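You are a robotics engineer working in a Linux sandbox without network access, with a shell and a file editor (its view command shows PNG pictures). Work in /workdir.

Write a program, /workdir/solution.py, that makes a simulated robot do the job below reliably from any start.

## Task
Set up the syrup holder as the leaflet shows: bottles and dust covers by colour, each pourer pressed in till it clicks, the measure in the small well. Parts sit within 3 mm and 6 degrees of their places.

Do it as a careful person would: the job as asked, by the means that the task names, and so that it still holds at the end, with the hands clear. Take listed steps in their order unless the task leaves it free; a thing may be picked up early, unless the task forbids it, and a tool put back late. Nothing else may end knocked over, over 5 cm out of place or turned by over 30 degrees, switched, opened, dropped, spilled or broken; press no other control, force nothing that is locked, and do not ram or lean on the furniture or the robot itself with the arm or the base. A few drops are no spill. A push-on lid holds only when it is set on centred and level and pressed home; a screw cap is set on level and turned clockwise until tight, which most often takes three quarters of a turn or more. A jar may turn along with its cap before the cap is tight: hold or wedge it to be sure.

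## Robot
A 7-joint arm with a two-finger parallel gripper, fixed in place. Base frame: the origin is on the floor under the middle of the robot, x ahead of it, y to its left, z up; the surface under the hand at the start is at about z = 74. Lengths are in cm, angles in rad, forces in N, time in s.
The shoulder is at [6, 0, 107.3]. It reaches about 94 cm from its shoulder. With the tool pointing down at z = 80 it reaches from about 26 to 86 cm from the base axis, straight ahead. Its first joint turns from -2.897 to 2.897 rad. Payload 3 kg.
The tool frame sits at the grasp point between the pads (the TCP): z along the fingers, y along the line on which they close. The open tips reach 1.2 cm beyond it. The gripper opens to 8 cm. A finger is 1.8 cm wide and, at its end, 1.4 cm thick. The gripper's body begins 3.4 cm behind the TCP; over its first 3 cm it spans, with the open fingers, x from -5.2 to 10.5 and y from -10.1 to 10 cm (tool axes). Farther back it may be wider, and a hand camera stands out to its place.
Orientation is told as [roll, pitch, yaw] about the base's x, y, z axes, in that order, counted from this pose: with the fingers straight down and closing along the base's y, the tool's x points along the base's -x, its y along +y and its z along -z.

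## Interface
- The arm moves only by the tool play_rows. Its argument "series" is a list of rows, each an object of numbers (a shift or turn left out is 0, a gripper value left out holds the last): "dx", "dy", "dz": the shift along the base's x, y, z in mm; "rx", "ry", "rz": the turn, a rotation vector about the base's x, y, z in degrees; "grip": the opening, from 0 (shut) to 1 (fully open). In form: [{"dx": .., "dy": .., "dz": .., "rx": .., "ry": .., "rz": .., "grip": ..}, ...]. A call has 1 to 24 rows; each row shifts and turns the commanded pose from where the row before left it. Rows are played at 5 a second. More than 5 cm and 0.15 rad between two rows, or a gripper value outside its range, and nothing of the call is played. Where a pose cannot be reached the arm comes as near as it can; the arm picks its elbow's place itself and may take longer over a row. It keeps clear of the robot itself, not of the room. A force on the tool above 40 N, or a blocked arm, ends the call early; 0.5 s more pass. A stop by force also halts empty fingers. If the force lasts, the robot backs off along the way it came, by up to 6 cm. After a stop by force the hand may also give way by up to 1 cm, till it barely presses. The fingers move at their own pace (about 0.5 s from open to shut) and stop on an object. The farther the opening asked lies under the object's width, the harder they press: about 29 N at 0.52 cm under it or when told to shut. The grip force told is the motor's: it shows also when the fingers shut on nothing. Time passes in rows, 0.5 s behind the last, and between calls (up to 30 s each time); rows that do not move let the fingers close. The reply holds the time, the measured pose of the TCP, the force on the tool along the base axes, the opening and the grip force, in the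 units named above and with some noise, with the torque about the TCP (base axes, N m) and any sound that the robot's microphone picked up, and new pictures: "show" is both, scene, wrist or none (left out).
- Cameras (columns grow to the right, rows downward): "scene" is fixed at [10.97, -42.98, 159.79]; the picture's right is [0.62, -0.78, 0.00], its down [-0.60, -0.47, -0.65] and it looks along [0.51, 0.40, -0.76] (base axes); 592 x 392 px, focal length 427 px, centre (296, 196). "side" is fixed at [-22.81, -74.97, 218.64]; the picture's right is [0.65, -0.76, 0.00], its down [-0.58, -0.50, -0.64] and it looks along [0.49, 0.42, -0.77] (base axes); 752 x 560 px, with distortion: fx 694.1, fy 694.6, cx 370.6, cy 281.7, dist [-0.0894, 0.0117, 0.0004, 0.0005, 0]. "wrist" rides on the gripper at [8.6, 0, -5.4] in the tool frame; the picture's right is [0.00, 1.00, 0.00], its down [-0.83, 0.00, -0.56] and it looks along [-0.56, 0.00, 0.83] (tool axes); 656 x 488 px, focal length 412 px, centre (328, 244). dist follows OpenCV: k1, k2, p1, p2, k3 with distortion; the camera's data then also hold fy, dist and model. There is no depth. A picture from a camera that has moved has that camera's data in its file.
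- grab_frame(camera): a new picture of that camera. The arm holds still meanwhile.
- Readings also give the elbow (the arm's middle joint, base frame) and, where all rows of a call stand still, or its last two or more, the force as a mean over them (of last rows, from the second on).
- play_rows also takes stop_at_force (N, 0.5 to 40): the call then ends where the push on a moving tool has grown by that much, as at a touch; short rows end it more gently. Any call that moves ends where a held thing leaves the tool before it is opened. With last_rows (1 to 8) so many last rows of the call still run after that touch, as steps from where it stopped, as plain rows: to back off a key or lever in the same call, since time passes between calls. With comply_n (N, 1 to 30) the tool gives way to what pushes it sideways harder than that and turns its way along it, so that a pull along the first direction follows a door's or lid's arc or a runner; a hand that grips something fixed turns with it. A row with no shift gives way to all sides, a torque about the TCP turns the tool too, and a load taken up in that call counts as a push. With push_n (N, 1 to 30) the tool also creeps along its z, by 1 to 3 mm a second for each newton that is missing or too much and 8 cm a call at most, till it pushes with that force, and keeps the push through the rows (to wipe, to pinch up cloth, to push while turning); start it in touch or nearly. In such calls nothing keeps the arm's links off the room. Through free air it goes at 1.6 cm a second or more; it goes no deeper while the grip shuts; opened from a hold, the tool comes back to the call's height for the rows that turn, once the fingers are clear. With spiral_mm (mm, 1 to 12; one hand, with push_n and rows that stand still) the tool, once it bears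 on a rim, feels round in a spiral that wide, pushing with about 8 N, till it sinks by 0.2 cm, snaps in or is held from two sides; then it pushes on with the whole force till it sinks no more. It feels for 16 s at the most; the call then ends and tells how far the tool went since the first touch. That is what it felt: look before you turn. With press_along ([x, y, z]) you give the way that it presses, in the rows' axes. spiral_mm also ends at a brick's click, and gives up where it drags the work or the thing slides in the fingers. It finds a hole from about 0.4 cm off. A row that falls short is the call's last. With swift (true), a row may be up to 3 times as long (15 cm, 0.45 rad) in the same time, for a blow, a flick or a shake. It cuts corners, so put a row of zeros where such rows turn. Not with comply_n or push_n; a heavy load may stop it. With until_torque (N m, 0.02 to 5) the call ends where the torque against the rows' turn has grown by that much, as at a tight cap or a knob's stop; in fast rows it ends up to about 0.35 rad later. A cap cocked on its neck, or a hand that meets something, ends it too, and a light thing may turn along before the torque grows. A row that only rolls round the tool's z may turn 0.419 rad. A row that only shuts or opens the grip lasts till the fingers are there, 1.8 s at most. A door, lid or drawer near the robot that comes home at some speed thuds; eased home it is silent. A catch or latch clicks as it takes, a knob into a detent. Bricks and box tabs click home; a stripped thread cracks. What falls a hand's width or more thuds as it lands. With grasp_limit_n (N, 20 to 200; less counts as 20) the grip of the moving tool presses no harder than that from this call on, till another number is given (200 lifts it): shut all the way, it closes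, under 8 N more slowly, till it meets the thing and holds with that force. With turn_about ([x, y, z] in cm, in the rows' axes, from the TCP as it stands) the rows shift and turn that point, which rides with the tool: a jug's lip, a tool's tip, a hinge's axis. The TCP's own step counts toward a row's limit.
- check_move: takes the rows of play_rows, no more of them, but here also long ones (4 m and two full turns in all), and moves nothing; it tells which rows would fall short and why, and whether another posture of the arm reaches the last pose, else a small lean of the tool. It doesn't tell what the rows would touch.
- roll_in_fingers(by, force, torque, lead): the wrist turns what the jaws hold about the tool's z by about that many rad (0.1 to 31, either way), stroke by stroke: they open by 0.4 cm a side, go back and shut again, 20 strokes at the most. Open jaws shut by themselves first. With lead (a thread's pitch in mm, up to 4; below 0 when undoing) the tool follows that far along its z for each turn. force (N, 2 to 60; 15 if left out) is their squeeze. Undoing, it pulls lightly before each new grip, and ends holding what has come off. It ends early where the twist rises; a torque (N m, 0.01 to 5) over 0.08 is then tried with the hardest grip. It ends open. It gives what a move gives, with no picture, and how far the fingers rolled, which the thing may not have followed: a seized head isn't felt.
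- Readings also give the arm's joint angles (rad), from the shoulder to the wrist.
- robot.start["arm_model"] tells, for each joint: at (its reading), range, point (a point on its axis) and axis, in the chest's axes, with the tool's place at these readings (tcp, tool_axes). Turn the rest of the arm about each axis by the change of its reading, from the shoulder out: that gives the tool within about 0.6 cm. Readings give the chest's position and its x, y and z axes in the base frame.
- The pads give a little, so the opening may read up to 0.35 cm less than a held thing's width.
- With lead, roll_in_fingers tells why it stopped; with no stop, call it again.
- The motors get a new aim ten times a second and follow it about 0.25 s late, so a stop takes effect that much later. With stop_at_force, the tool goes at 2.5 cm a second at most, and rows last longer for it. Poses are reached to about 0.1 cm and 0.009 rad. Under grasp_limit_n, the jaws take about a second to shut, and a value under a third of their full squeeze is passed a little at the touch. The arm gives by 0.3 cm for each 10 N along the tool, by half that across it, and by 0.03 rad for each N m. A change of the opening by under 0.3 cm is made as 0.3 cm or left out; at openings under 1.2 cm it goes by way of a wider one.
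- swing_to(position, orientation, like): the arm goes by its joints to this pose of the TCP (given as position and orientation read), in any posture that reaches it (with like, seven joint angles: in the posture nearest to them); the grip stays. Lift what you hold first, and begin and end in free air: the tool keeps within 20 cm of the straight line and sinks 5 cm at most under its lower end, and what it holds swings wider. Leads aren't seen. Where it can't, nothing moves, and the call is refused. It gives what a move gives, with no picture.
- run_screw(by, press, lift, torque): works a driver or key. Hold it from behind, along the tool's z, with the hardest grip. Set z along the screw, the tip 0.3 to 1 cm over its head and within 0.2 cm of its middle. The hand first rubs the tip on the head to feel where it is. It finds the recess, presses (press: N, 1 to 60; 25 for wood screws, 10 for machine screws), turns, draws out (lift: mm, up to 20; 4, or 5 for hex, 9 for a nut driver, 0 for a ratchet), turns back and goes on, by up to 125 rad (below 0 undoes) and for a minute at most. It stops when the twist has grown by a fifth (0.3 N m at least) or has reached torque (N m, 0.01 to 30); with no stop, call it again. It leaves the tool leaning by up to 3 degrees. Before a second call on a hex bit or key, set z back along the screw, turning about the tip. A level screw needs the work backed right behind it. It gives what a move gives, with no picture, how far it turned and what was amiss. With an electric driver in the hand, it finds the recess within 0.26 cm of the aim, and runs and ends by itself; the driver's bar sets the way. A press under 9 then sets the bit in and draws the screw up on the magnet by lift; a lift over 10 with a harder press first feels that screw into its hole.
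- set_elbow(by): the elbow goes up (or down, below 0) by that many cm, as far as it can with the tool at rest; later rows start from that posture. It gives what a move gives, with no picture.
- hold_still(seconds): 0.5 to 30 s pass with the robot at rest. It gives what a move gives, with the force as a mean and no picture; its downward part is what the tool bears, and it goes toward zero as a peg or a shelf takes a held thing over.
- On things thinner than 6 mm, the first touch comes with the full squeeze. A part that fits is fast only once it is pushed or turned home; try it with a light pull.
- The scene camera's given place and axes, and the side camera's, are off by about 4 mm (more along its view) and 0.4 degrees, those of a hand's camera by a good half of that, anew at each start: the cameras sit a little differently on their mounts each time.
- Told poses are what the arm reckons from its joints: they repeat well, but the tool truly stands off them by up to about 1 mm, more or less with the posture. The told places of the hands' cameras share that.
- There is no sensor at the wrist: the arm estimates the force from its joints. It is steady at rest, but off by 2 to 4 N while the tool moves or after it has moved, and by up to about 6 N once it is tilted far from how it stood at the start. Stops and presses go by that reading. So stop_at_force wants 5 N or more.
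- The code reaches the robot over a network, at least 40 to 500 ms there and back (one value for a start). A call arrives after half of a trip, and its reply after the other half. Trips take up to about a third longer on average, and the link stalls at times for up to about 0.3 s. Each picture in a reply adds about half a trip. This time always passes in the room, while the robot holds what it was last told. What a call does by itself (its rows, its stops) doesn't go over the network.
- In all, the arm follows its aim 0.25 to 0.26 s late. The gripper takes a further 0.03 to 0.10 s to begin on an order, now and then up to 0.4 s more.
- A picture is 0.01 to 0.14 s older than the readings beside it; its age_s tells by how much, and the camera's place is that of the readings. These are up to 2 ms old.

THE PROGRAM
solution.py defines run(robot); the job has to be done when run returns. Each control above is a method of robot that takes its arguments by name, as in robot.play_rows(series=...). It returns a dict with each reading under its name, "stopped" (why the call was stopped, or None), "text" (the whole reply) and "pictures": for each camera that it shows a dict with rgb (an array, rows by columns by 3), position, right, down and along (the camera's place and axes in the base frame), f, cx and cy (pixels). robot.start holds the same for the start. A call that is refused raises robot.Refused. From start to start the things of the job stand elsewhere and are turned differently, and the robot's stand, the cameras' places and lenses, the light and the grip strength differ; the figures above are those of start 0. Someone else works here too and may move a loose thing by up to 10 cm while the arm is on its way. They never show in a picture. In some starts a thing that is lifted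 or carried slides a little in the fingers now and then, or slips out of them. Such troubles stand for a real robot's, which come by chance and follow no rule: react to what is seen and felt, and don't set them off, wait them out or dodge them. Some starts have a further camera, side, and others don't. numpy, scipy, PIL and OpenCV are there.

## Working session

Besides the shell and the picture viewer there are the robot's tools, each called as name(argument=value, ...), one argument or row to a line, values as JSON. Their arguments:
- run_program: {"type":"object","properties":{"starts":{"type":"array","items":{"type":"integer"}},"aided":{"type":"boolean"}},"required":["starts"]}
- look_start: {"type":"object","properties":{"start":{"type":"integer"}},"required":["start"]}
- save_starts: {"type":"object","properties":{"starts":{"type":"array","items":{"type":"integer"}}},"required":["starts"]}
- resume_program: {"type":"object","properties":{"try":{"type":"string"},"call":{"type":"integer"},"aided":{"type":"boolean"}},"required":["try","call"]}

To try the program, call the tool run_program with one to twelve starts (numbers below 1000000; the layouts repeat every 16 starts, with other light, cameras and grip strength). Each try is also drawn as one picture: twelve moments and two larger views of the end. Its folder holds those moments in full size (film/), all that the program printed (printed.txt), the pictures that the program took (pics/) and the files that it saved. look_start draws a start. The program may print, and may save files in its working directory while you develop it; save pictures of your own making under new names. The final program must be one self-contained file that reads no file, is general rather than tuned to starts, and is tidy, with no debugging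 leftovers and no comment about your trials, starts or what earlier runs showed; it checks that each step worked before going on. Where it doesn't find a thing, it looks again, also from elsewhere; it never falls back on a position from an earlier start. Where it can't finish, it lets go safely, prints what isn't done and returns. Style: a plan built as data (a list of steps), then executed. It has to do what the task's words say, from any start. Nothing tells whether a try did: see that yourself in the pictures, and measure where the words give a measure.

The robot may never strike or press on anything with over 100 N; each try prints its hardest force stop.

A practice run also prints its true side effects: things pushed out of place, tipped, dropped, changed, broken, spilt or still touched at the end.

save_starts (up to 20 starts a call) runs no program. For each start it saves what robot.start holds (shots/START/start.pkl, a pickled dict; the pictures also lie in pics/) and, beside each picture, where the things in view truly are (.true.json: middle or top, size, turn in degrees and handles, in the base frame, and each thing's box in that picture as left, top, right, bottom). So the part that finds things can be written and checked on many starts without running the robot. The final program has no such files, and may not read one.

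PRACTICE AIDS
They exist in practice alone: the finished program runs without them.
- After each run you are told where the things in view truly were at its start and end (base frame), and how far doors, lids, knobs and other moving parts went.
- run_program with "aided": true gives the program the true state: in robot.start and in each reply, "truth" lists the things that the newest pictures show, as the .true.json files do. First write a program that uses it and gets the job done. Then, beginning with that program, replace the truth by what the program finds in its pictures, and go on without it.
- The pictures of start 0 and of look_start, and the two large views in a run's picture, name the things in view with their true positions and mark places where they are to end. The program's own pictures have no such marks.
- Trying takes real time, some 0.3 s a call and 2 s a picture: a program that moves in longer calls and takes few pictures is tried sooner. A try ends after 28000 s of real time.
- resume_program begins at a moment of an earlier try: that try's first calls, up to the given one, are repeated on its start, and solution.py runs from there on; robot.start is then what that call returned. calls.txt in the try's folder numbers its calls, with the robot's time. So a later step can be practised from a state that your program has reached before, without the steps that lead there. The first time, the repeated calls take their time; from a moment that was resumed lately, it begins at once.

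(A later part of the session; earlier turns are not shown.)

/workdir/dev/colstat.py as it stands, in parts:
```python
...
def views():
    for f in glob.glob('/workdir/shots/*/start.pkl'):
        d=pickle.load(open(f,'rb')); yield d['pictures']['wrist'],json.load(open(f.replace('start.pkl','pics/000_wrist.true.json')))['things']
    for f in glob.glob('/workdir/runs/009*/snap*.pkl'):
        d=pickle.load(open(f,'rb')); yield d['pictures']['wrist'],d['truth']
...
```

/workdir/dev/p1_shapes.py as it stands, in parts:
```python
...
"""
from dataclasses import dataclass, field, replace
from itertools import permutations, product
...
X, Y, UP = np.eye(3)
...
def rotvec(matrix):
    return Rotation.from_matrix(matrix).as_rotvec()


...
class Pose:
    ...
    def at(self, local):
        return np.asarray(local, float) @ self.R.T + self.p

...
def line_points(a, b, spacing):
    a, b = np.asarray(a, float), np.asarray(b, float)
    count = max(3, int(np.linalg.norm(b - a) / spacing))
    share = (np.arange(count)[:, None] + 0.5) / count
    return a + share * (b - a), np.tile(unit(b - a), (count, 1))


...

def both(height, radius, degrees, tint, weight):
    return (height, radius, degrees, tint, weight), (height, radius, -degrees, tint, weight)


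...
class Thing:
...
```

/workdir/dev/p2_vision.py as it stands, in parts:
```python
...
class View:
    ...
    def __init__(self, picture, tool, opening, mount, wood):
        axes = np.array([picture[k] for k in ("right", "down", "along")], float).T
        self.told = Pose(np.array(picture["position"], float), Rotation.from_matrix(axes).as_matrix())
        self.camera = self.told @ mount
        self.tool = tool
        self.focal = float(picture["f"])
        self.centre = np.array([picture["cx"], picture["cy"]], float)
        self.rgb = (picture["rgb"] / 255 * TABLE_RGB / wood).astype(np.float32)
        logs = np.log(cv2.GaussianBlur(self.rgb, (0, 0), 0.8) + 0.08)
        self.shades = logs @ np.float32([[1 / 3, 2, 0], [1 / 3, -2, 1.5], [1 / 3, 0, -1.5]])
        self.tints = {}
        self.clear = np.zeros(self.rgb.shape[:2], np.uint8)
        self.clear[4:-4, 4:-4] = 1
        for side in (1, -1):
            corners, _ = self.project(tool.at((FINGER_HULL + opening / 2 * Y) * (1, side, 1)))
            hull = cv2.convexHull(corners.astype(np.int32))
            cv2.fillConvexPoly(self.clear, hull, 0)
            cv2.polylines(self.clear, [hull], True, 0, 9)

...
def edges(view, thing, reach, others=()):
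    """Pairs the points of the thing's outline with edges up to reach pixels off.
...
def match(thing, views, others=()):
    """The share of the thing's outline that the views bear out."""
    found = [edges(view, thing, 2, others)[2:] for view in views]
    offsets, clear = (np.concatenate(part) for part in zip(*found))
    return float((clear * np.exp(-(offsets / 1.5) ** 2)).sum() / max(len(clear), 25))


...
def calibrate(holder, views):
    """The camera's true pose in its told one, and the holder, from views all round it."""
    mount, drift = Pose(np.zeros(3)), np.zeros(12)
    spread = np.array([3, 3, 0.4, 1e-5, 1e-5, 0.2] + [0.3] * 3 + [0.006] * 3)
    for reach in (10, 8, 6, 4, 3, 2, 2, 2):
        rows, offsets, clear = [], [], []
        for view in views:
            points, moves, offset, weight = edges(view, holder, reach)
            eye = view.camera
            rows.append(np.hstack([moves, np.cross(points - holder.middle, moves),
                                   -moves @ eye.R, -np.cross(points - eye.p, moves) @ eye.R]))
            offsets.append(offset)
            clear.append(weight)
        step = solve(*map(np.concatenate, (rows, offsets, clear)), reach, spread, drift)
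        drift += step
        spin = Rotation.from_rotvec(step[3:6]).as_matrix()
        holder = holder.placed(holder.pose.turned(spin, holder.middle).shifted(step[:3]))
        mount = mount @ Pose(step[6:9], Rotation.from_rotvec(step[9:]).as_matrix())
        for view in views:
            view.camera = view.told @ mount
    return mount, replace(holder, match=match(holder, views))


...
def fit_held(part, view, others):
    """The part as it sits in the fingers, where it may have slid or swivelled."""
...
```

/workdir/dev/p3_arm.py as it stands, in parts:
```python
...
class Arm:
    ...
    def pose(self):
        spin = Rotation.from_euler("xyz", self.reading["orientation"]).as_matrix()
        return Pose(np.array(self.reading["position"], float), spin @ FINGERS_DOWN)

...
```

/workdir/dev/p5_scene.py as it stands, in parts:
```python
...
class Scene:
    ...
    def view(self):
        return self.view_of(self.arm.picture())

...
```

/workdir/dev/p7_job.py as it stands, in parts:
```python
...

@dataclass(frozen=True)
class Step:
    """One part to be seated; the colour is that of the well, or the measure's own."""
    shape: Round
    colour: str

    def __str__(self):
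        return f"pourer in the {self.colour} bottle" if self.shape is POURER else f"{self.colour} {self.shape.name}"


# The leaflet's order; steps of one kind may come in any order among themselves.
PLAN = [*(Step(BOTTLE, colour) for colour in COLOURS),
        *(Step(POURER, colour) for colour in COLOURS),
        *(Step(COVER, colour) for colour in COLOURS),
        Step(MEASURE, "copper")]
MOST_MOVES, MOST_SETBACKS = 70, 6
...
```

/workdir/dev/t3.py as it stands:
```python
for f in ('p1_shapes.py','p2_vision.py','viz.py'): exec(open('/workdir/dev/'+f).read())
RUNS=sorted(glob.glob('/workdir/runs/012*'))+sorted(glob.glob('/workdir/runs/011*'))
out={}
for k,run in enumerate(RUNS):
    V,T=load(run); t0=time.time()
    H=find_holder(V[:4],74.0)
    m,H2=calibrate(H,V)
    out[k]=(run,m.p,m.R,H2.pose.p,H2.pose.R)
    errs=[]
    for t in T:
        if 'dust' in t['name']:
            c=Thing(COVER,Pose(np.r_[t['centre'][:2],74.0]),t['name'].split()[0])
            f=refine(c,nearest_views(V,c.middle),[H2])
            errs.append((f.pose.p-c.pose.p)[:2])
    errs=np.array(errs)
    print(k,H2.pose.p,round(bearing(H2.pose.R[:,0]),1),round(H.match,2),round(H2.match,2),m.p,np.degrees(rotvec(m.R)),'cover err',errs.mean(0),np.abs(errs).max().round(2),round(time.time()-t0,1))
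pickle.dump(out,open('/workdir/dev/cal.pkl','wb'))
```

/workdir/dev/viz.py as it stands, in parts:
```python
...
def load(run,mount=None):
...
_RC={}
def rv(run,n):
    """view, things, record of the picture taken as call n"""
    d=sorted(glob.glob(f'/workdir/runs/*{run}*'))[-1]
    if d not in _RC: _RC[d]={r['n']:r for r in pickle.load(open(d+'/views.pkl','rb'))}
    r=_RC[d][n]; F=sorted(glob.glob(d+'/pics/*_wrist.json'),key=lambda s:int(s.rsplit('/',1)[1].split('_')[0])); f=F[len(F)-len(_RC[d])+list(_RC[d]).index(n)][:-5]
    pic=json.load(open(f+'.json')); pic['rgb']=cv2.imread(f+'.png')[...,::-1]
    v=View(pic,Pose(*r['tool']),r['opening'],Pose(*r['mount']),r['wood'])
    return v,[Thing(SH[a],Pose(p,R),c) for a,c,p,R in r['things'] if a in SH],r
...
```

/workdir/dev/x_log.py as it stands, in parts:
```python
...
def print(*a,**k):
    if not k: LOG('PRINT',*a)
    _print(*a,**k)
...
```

View /workdir/v/a.png

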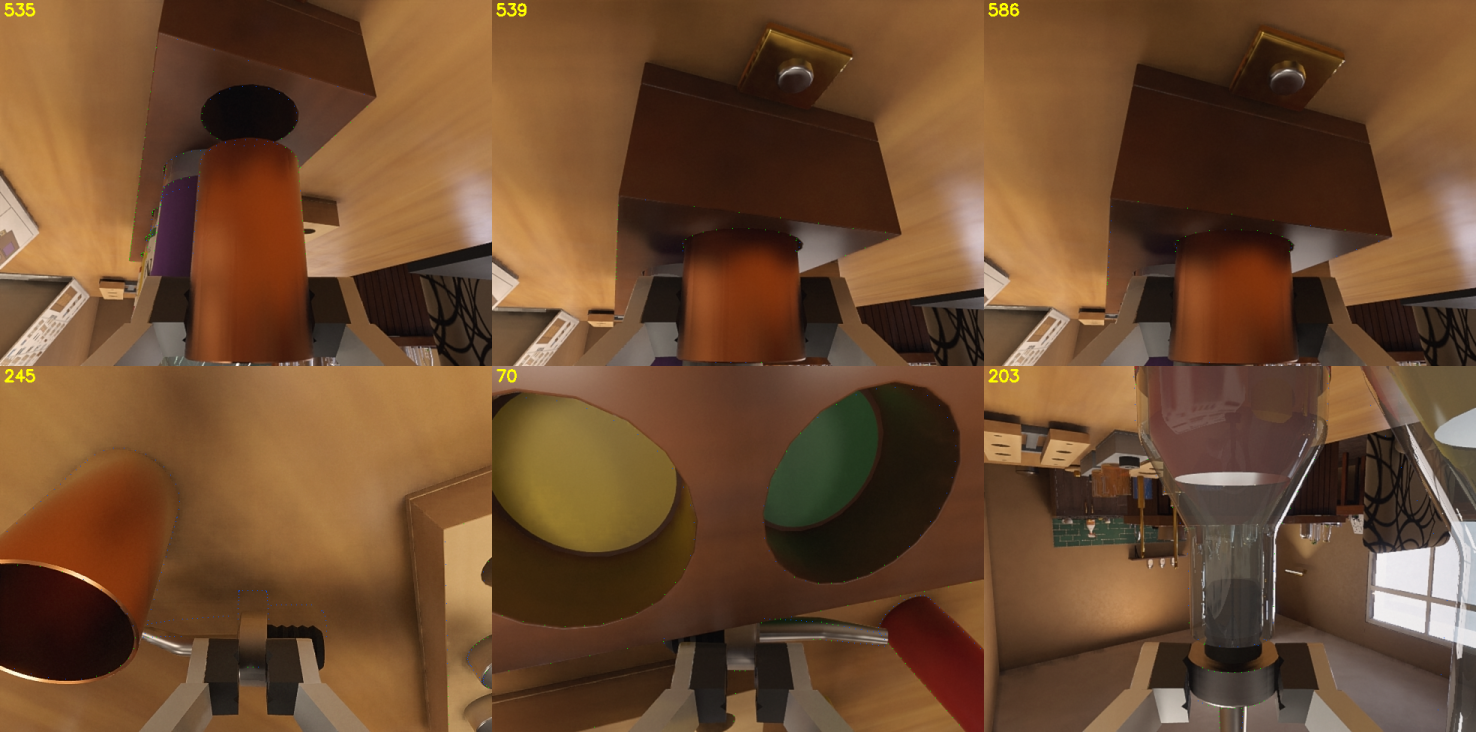

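```bash
cd /workdir; python3 - <<'E'
s=open('dev/p1_shapes.py').read()
s=s.replace('''def both(''','''@dataclass(frozen=True)
class Fingertips:
    """The crisp edges of the fingertips, in the tool's axes."""
    opening: float

    def hides(self, points, eye):
        return np.zeros(len(points), bool)

    def outline(self, eye):
        lines = np.array([((0.88, 0.955, -0.6), (0.88, 0.955, 0.6)), ((0.88, 1.46, -0.6), (0.88, 1.46, 0.6)),
                          ((0.88, 0.2, 0.92), (0.88, 0.8, 0.92))]) + self.opening / 2 * Y
        return [(*line_points(*line * (1, side, 1), 0.1), "any") for line in lines for side in (1, -1)]


def both(''')
open('dev/p1_shapes.py','w').write(s)
s=open('dev/p2_vision.py').read()
s=s.replace('''        self.tool = tool
''','''        self.tool, self.opening = tool, opening
''')
s=s.replace('''    """The camera's true pose in its told one, and the holder, from views all round it."""''','''    """The camera's true pose in its told one, and the holder, from views all round it and of the fingertips."""''')
s=s.replace('''            points, moves, offset, weight = edges(view, holder, reach)
            eye = view.camera
            rows.append(np.hstack([moves, np.cross(points - holder.middle, moves),
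                                   -moves @ eye.R, -np.cross(points - eye.p, moves) @ eye.R]))
            offsets.append(offset)
            clear.append(weight)
''','''            eye, unmasked = view.camera, copy(view)
            unmasked.clear = np.ones_like(view.clear)
            tips = Thing(Fingertips(view.opening), view.tool)
            for seen_in, thing, loose in ((view, holder, 1), (unmasked, tips, 0)):
                points, moves, offset, weight = edges(seen_in, thing, reach)
                rows.append(np.hstack([loose * moves, loose * np.cross(points - holder.middle, moves),
                                       -moves @ eye.R, -np.cross(points - eye.p, moves) @ eye.R]))
                offsets.append(offset)
                clear.append(weight)
''')
s=s.replace("for reach in (10, 8, 6, 4, 3, 2, 2, 2):","for reach in (14, 10, 8, 6, 4, 3, 2, 2, 2):")
open('dev/p2_vision.py','w').write(s)
s=open('dev/p1_shapes.py').read()
s=s.replace("from dataclasses import","from copy import copy\nfrom dataclasses import")
open('dev/p1_shapes.py','w').write(s)
E
cp dev/cal.pkl dev/cal_old.pkl; python3 dev/t3.py; python3 - <<'E'
import pickle,numpy as np
a,b=[pickle.load(open(f'/workdir/dev/{f}.pkl','rb')) for f in ('cal_old','cal')]
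print(np.array([np.r_[b[k][1]-a[k][1],b[k][3]-a[k][3]] for k in a]).round(2).T)
E
```

```text
0 [66.47 -4.98 73.78] -89.9 0.86 0.66 [-0.11  0.18  0.05] [0.31 0.46 0.11] cover err [0.14 0.11] 0.22 2.6
1 [66.37 -0.05 74.2 ] -89.9 0.72 0.59 [ 0.29 -0.13  0.24] [-0.56 -0.31 -0.17] cover err [-0.07 -0.03] 0.18 2.5
2 [54.15 46.86 73.85] -45.1 0.87 0.69 [-0.11  0.04  0.06] [0.37 0.54 0.25] cover err [ 0.11 -0.03] 0.18 2.4
3 [66.35 20.06 74.01] -89.9 0.78 0.78 [ 0.08 -0.16 -0.09] [-0.22 -0.05  0.29] cover err [0.01 0.03] 0.06 2.7
4 [66.4  -9.98 74.01] -89.9 0.68 0.82 [-0.18  0.18 -0.55] [ 0.1   0.11 -0.16] cover err [0.03 0.01] 0.07 2.5
5 [66.41 19.89 74.06] -90.0 0.87 0.87 [ 0.13  0.06 -0.05] [-0.17  0.16 -0.09] cover err [-0.   -0.09] 0.13 2.7
6 [50.63 50.57 74.01] -45.0 0.83 0.78 [-0.04 -0.05 -0.16] [ 0.01 -0.17 -0.04] cover err [0.16 0.01] 0.18 2.5
7 [61.12 39.92 74.03] -45.0 0.68 0.82 [-0.13 -0.05  0.4 ] [0.16 0.35 0.28] cover err [0. 0.] 0.06 2.4
8 [66.41  4.97 73.98] -90.0 0.79 0.8 [-0.02 -0.05 -0.12] [-0.28  0.1   0.16] cover err [ 0.01 -0.05] 0.1 2.3
9 [ 66.41 -10.01  74.02] -90.1 0.86 0.86 [-0.18 -0.02  0.12] [ 0.16  0.03 -0.01] cover err [-0.03  0.  ] 0.08 2.0
10 [ 43.38 -50.56  74.02] -135.0 0.8 0.83 [-0.04 -0.15  0.25] [ 0.13 -0.17 -0.01] cover err [-0.05 -0.06] 0.11 2.0
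11 [61.   46.96 74.2 ] -45.0 0.74 0.59 [ 0.2  -0.25  0.21] [-0.35 -0.43 -0.16] cover err [-0.02 -0.11] 0.17 2.2
12 [ 71.4  -10.11  74.01] -90.1 0.86 0.84 [ 0.09 -0.14  0.25] [-0.32  0.18  0.02] cover err [-0.05 -0.09] 0.12 2.2
13 [66.36 -5.02 74.01] -90.0 0.85 0.85 [-0.02 -0.08 -0.21] [-0.18 -0.09  0.05] cover err [-0.05 -0.  ] 0.07 2.2
14 [66.37 -5.07 73.99] -90.0 0.81 0.8 [ 0.13 -0.24  0.16] [0.03 0.01 0.02] cover err [-0.02 -0.05] 0.08 2.2
15 [ 50.49 -43.44  73.98] -135.0 0.75 0.76 [-0.06 -0.16  0.38] [0.07 0.04 0.01] cover err [0.01 0.  ] 0.07 2.4
[[-0.27  0.33 -0.18 -0.04  0.03  0.02 -0.08  0.01 -0.01 -0.03  0.05  0.28
   0.05 -0.    0.07  0.  ]
 [ 0.13 -0.15  0.22 -0.04  0.02 -0.05 -0.08  0.03 -0.01  0.02  0.02 -0.19
   0.01  0.03  0.01 -0.  ]
 [ 0.42 -0.42  0.32  0.04 -0.06  0.04 -0.05 -0.02 -0.01 -0.06 -0.01 -0.37
   0.01 -0.05 -0.07  0.1 ]
 [ 0.01  0.01  0.    0.01 -0.01  0.01 -0.   -0.   -0.   -0.01 -0.   -0.01
  -0.   -0.01 -0.01  0.01]
 [ 0.02 -0.06 -0.   -0.    0.   -0.    0.01 -0.    0.    0.    0.   -0.02
  -0.    0.    0.   -0.01]
 [-0.28  0.25 -0.2  -0.05  0.05 -0.05  0.01  0.03  0.01  0.06  0.02  0.25
  -0.01  0.05  0.06 -0.09]]
```

```bash
cd /workdir; python3 - <<'E'
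s=open('dev/p2_vision.py').read()
s=s.replace("""    for reach in (14, 10, 8, 6, 4, 3, 2, 2, 2):
""","""    for turn_number, reach in enumerate((10, 8, 6, 4, 3, 2, 6, 4, 3, 2, 2)):
""")
s=s.replace("""            for seen_in, thing, loose in ((view, holder, 1), (unmasked, tips, 0)):
""","""            for seen_in, thing, loose in ((view, holder, 1), (unmasked, tips, 0))[:1 + (turn_number > 5)]:
""")
open('dev/p2_vision.py','w').write(s)
E
python3 dev/t3.py | cut -c1-130; python3 - <<'E'
import pickle,numpy as np
np.set_printoptions(linewidth=200)
a,b=[pickle.load(open(f'/workdir/dev/{f}.pkl','rb')) for f in ('cal_old','cal')]
print(np.array([np.r_[b[k][1]-a[k][1],b[k][3][2]-74] for k in a]).round(2).T)
E
cat >> dev/viz.py <<'E'
_M={}
def remount(run):
    """recalibrate a recorded run offline, and use that mount from now on"""
    d=sorted(glob.glob(f'/workdir/runs/*{run}*'))[-1]
    if d not in _RC: _RC[d]={r['n']:r for r in pickle.load(open(d+'/views.pkl','rb'))}
    N=[n for n,r in _RC[d].items() if not r['mount'][0].any()]
    V=[rv(run,n)[0] for n in N]; H=rv(run,N[-1])[1][0]
    m,H=calibrate(H,V); print('mount',list(_RC[d].values())[-1]['mount'][0],'->',m.p,np.degrees(rotvec(m.R)),H.pose.p)
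    for r in _RC[d].values(): r['mount']=(m.p,m.R)
def truth_of(t,r):
    key={'bottle':t.colour+' syrup','dust cover':t.colour+' dust','measure':'thimble','pourer':'steel pourer'}[t.shape.name]
    c=t.pose.at(3.8*UP) if t.shape.name=='pourer' else t.middle
    x=min([x for x in r['truth'] if key in x['name']],key=lambda x:np.linalg.norm(np.array(x['centre'])-c))
    return c-x['centre'],x['tilt']
E
cat > dev/s7.py <<'E'
import sys,re
for f in ('p1_shapes.py','p2_vision.py','viz.py'): exec(open('/workdir/dev/'+f).read())
for run in sys.argv[2:]:
    remount(run)
    for line in open(glob.glob(f'/workdir/runs/*{run}*')[0]+'/log.txt'):
        m=re.match(r'\[(\d+)\]\s+held ([a-z ]+) \[',line)
        if m and sys.argv[1] in m[2]:
            v,T,r=rv(run,int(m[1])); t=min([x for x in T if x.name==m[2]],key=lambda x:np.linalg.norm(x.middle-v.tool.p))
            f=fit_held(t,v,[o for o in T if o is not t]); e,tl=truth_of(f,r)
            print(m[1],'z',round(t.pose.p[2]),'m',round(f.match,2),'err cam',v.camera.R.T@e,'tilt',round(f.tilt,1),tl,'shift',v.tool.R.T@(f.pose.p-t.pose.p))
E
python3 dev/s7.py cover 013_start240 013_start243
```

```text
0 [66.47 -5.   74.02] -90.0 0.86 0.83 [ 0.18 -0.02 -0.35] [-0.09  0.11  0.02] cover err [0.04 0.03] 0.09 2.4
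1 [66.35  0.01 73.99] -89.9 0.72 0.78 [-0.03  0.07  0.63] [-0.17  0.09 -0.09] cover err [-0.01  0.02] 0.08 2.4
2 [54.14 46.86 74.08] -45.1 0.87 0.84 [ 0.15 -0.14 -0.27] [-0.01  0.21  0.17] cover err [ 0.08 -0.11] 0.16 2.3
3 [66.35 20.06 74.01] -89.9 0.78 0.78 [ 0.08 -0.16 -0.09] [-0.22 -0.05  0.29] cover err [0.01 0.03] 0.06 2.4
4 [66.4  -9.98 74.01] -89.9 0.68 0.82 [-0.18  0.18 -0.55] [ 0.1   0.11 -0.16] cover err [0.03 0.01] 0.07 2.3
5 [66.41 19.89 74.06] -90.0 0.87 0.87 [ 0.13  0.06 -0.05] [-0.17  0.16 -0.09] cover err [-0.   -0.08] 0.13 1.9
6 [50.63 50.57 74.01] -45.0 0.83 0.78 [-0.04 -0.05 -0.16] [ 0.01 -0.17 -0.04] cover err [0.16 0.01] 0.18 1.8
7 [61.12 39.92 74.03] -45.0 0.68 0.82 [-0.13 -0.05  0.4 ] [0.16 0.35 0.28] cover err [0. 0.] 0.06 1.8
8 [66.41  4.97 73.98] -90.0 0.79 0.8 [-0.02 -0.05 -0.12] [-0.28  0.1   0.16] cover err [ 0.   -0.05] 0.1 1.8
9 [ 66.41 -10.01  74.02] -90.1 0.86 0.86 [-0.18 -0.02  0.12] [ 0.16  0.03 -0.01] cover err [-0.03  0.  ] 0.08 1.8
10 [ 43.38 -50.56  74.04] -135.0 0.8 0.83 [-0.07 -0.17  0.22] [ 0.08 -0.13  0.  ] cover err [-0.06 -0.06] 0.12 2.3
11 [61.02 46.98 73.95] -45.0 0.74 0.77 [-0.09 -0.03  0.59] [ 0.1  -0.06 -0.05] cover err [-0.06  0.01] 0.09 1.9
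12 [ 71.4  -10.11  74.01] -90.1 0.86 0.84 [ 0.09 -0.14  0.25] [-0.32  0.19  0.02] cover err [-0.05 -0.09] 0.12 1.8
13 [66.36 -5.02 74.01] -90.0 0.85 0.85 [-0.02 -0.08 -0.21] [-0.18 -0.09  0.05] cover err [-0.05 -0.  ] 0.07 1.8
14 [66.37 -5.07 73.99] -90.0 0.81 0.8 [ 0.13 -0.24  0.16] [0.03 0.01 0.02] cover err [-0.02 -0.05] 0.08 1.8
15 [ 50.49 -43.44  73.98] -135.0 0.75 0.76 [-0.06 -0.16  0.38] [0.07 0.04 0.01] cover err [0.01 0.  ] 0.07 1.8
[[ 0.03  0.01  0.08 -0.04  0.03  0.02 -0.08  0.01 -0.01 -0.03  0.03 -0.02  0.05 -0.    0.07  0.  ]
 [-0.07  0.05  0.05 -0.04  0.02 -0.05 -0.07  0.03 -0.01  0.02 -0.    0.03  0.01  0.03  0.01 -0.  ]
 [ 0.02 -0.03 -0.02  0.04 -0.06  0.04 -0.05 -0.02 -0.02 -0.06 -0.05  0.01  0.01 -0.05 -0.07  0.1 ]
 [ 0.02 -0.01  0.08  0.01  0.01  0.06  0.01  0.03 -0.02  0.02  0.04 -0.05  0.01  0.01 -0.01 -0.02]]
mount [-0.03 -0.13  0.11] -> [-0.06 -0.15  0.13] [-0.   -0.28 -0.08] [66.35 -4.96 74.  ]
394 z 75 m 0.4 err cam [ 0.01 -0.13 -0.38] tilt 4.1 0 shift [ 0.14  0.   -0.21]
397 z 98 m 0.67 err cam [ 0.03 -0.11 -0.41] tilt 0.5 4 shift [ 0.04 -0.01 -0.07]
400 z 94 m 0.55 err cam [ 0.03 -0.23 -0.42] tilt 1.0 4 shift [-0.05 -0.04  0.08]
403 z 98 m 0.65 err cam [ 0.04 -0.17 -0.44] tilt 0.7 5 shift [ 0.02 -0.05 -0.05]
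406 z 94 m 0.49 err cam [ 0.06 -0.25 -0.42] tilt 0.4 6 shift [0.01 0.04 0.08]
409 z 98 m 0.63 err cam [ 0.05  0.03 -0.43] tilt 4.5 5 shift [ 0.13 -0.   -0.15]
412 z 94 m 0.46 err cam [-0.   -0.26 -0.41] tilt 0.7 5 shift [ 0.   -0.05  0.04]
415 z 90 m 0.53 err cam [ 0.06 -0.19 -0.37] tilt 1.2 5 shift [-0.01  0.02  0.01]
417 z 90 m 0.55 err cam [ 0.02 -0.26 -0.39] tilt 1.3 5 shift [-0.01 -0.01  0.05]
433 z 76 m 0.52 err cam [ 0.05 -0.19 -0.22] tilt 4.8 0 shift [ 0.05 -0.03 -0.09]
436 z 98 m 0.64 err cam [ 0.03 -0.16 -0.39] tilt 4.3 1 shift [ 0.07  0.   -0.25]
438 z 98 m 0.67 err cam [-0.01 -0.22 -0.43] tilt 0.4 5 shift [ 0.01 -0.02 -0.03]
441 z 94 m 0.68 err cam [-0.01 -0.25 -0.47] tilt 0.3 6 shift [ 0.   -0.03  0.06]
444 z 98 m 0.55 err cam [ 0.03 -0.19 -0.51] tilt 0.2 6 shift [-0.01  0.   -0.05]
447 z 95 m 0.59 err cam [-0.02 -0.26 -0.55] tilt 0.2 6 shift [ 0.05 -0.    0.03]
450 z 98 m 0.57 err cam [ 0.03 -0.22 -0.54] tilt 0.2 6 shift [-0.02 -0.   -0.02]
453 z 95 m 0.62 err cam [-0.   -0.34 -0.51] tilt 1.0 7 shift [-0.05 -0.03  0.14]
456 z 90 m 0.72 err cam [ 0.04 -0.24 -0.44] tilt 0.8 7 shift [-0.04 -0.    0.12]
458 z 90 m 0.74 err cam [ 0.05 -0.2  -0.41] tilt 0.2 7 shift [0.02 0.   0.04]
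474 z 75 m 0.52 err cam [ 0.04 -0.21 -0.31] tilt 4.5 0 shift [ 0.1   0.01 -0.11]
477 z 98 m 0.58 err cam [ 0.   -0.17 -0.34] tilt 4.4 1 shift [ 0.03 -0.03 -0.14]
479 z 98 m 0.58 err cam [ 0.03 -0.24 -0.32] tilt 0.6 5 shift [-0.03 -0.04  0.05]
484 z 90 m 0.69 err cam [ 0.03 -0.28 -0.39] tilt 0.4 5 shift [ 0.02 -0.    0.01]
500 z 75 m 0.54 err cam [-0.01 -0.18 -0.28] tilt 4.7 0 shift [ 0.05  0.03 -0.23]
503 z 98 m 0.57 err cam [ 0.01 -0.23 -0.32] tilt 0.7 4 shift [ 0.   -0.04  0.01]
506 z 94 m 0.64 err cam [ 0.01 -0.17 -0.36] tilt 0.4 5 shift [ 0.03  0.   -0.06]
509 z 98 m 0.59 err cam [-0.02 -0.22 -0.38] tilt 0.3 5 shift [-0.    0.    0.06]
514 z 90 m 0.61 err cam [ 0.06 -0.25 -0.38] tilt 0.5 5 shift [-0.02 -0.05  0.02]
mount [-0.21 -0.15 -0.2 ] -> [-0.18 -0.18 -0.21] [-0.25 -0.17  0.06] [66.43 19.98 74.04]
358 z 76 m 0.5 err cam [ 0.03 -0.21 -0.33] tilt 4.7 0 shift [ 0.02 -0.03 -0.17]
361 z 98 m 0.63 err cam [ 0.03 -0.12 -0.39] tilt 0.3 5 shift [ 0.1   0.01 -0.14]
366 z 90 m 0.5 err cam [-0.04 -0.14 -0.36] tilt 0.1 5 shift [ 0.04  0.03 -0.05]
391 z 75 m 0.7 err cam [ 0.02  0.02 -0.71] tilt 4.9 0 shift [ 0.13 -0.01 -0.41]
393 z 98 m 0.58 err cam [-0.02  0.02 -0.39] tilt 0.7 5 shift [-0.11  0.05  0.27]
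396 z 94 m 0.58 err cam [-0.04  0.04 -0.52] tilt 0.7 6 shift [0.04 0.   0.02]
399 z 98 m 0.57 err cam [ 0.04  0.08 -0.56] tilt 0.6 6 shift [ 0.05  0.02 -0.11]
402 z 94 m 0.5 err cam [ 0.02  0.12 -0.65] tilt 1.0 6 shift [ 0.17  0.03 -0.12]
405 z 98 m 0.53 err cam [ 0.05  0.05 -0.5 ] tilt 0.4 5 shift [0.01 0.01 0.09]
408 z 94 m 0.57 err cam [-0.02  0.01 -0.5 ] tilt 0.9 6 shift [ 0.1   0.03 -0.09]
411 z 90 m 0.56 err cam [ 0.02  0.06 -0.39] tilt 0.3 3 shift [ 0.02  0.01 -0.02]
413 z 90 m 0.48 err cam [-0.01  0.17 -0.65] tilt 1.3 3 shift [ 0.15  0.03 -0.22]
```

```bash
cd /workdir; ls; ls dev; wc -l dev/p*.py dev/x_log.py; cat dev/build.sh
```

```text
dev
mont.py
pics
runs
shots
solution.py
start0
tr.py
v
all.py
base0.py
build.sh
cal.pkl
cal_old.pkl
camutil.py
colstat.py
l.sh
p.sh
p1_shapes.py
p2_vision.py
p3_arm.py
p4_plan.py
p5_scene.py
p6_hand.py
p7_job.py
s1.py
s2.py
s3.py
s4.py
s5.py
s6.py
s7.py
t1.py
t10.py
t11.py
t12.py
t12b.py
t13.py
t14.py
t2.py
t3.py
t4.py
t5.py
t6.py
t7.py
t8.py
t9.py
viz.py
worlds.pkl
x_log.py
x_survey.py
  330 dev/p1_shapes.py
  426 dev/p2_vision.py
  135 dev/p3_arm.py
  221 dev/p4_plan.py
  213 dev/p5_scene.py
  155 dev/p6_hand.py
  209 dev/p7_job.py
   60 dev/x_log.py
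 1749 total
#!/bin/bash
cd /workdir/dev
{ cat p1_shapes.py; for f in p2_vision p3_arm p4_plan p5_scene p6_hand p7_job; do echo; echo; cat $f.py; done; } | python3 -c "
import sys,re
s=sys.stdin.read(); s=re.sub(r'\n{4,}','\n\n\n',s); sys.stdout.write(s.rstrip()+'\n')" > all.py
if [ "$1" = final ]; then cp all.py ../solution.py; else cat all.py x_log.py > ../solution.py; fi
cd ..; python3 -c "import solution" && wc -l solution.py
```

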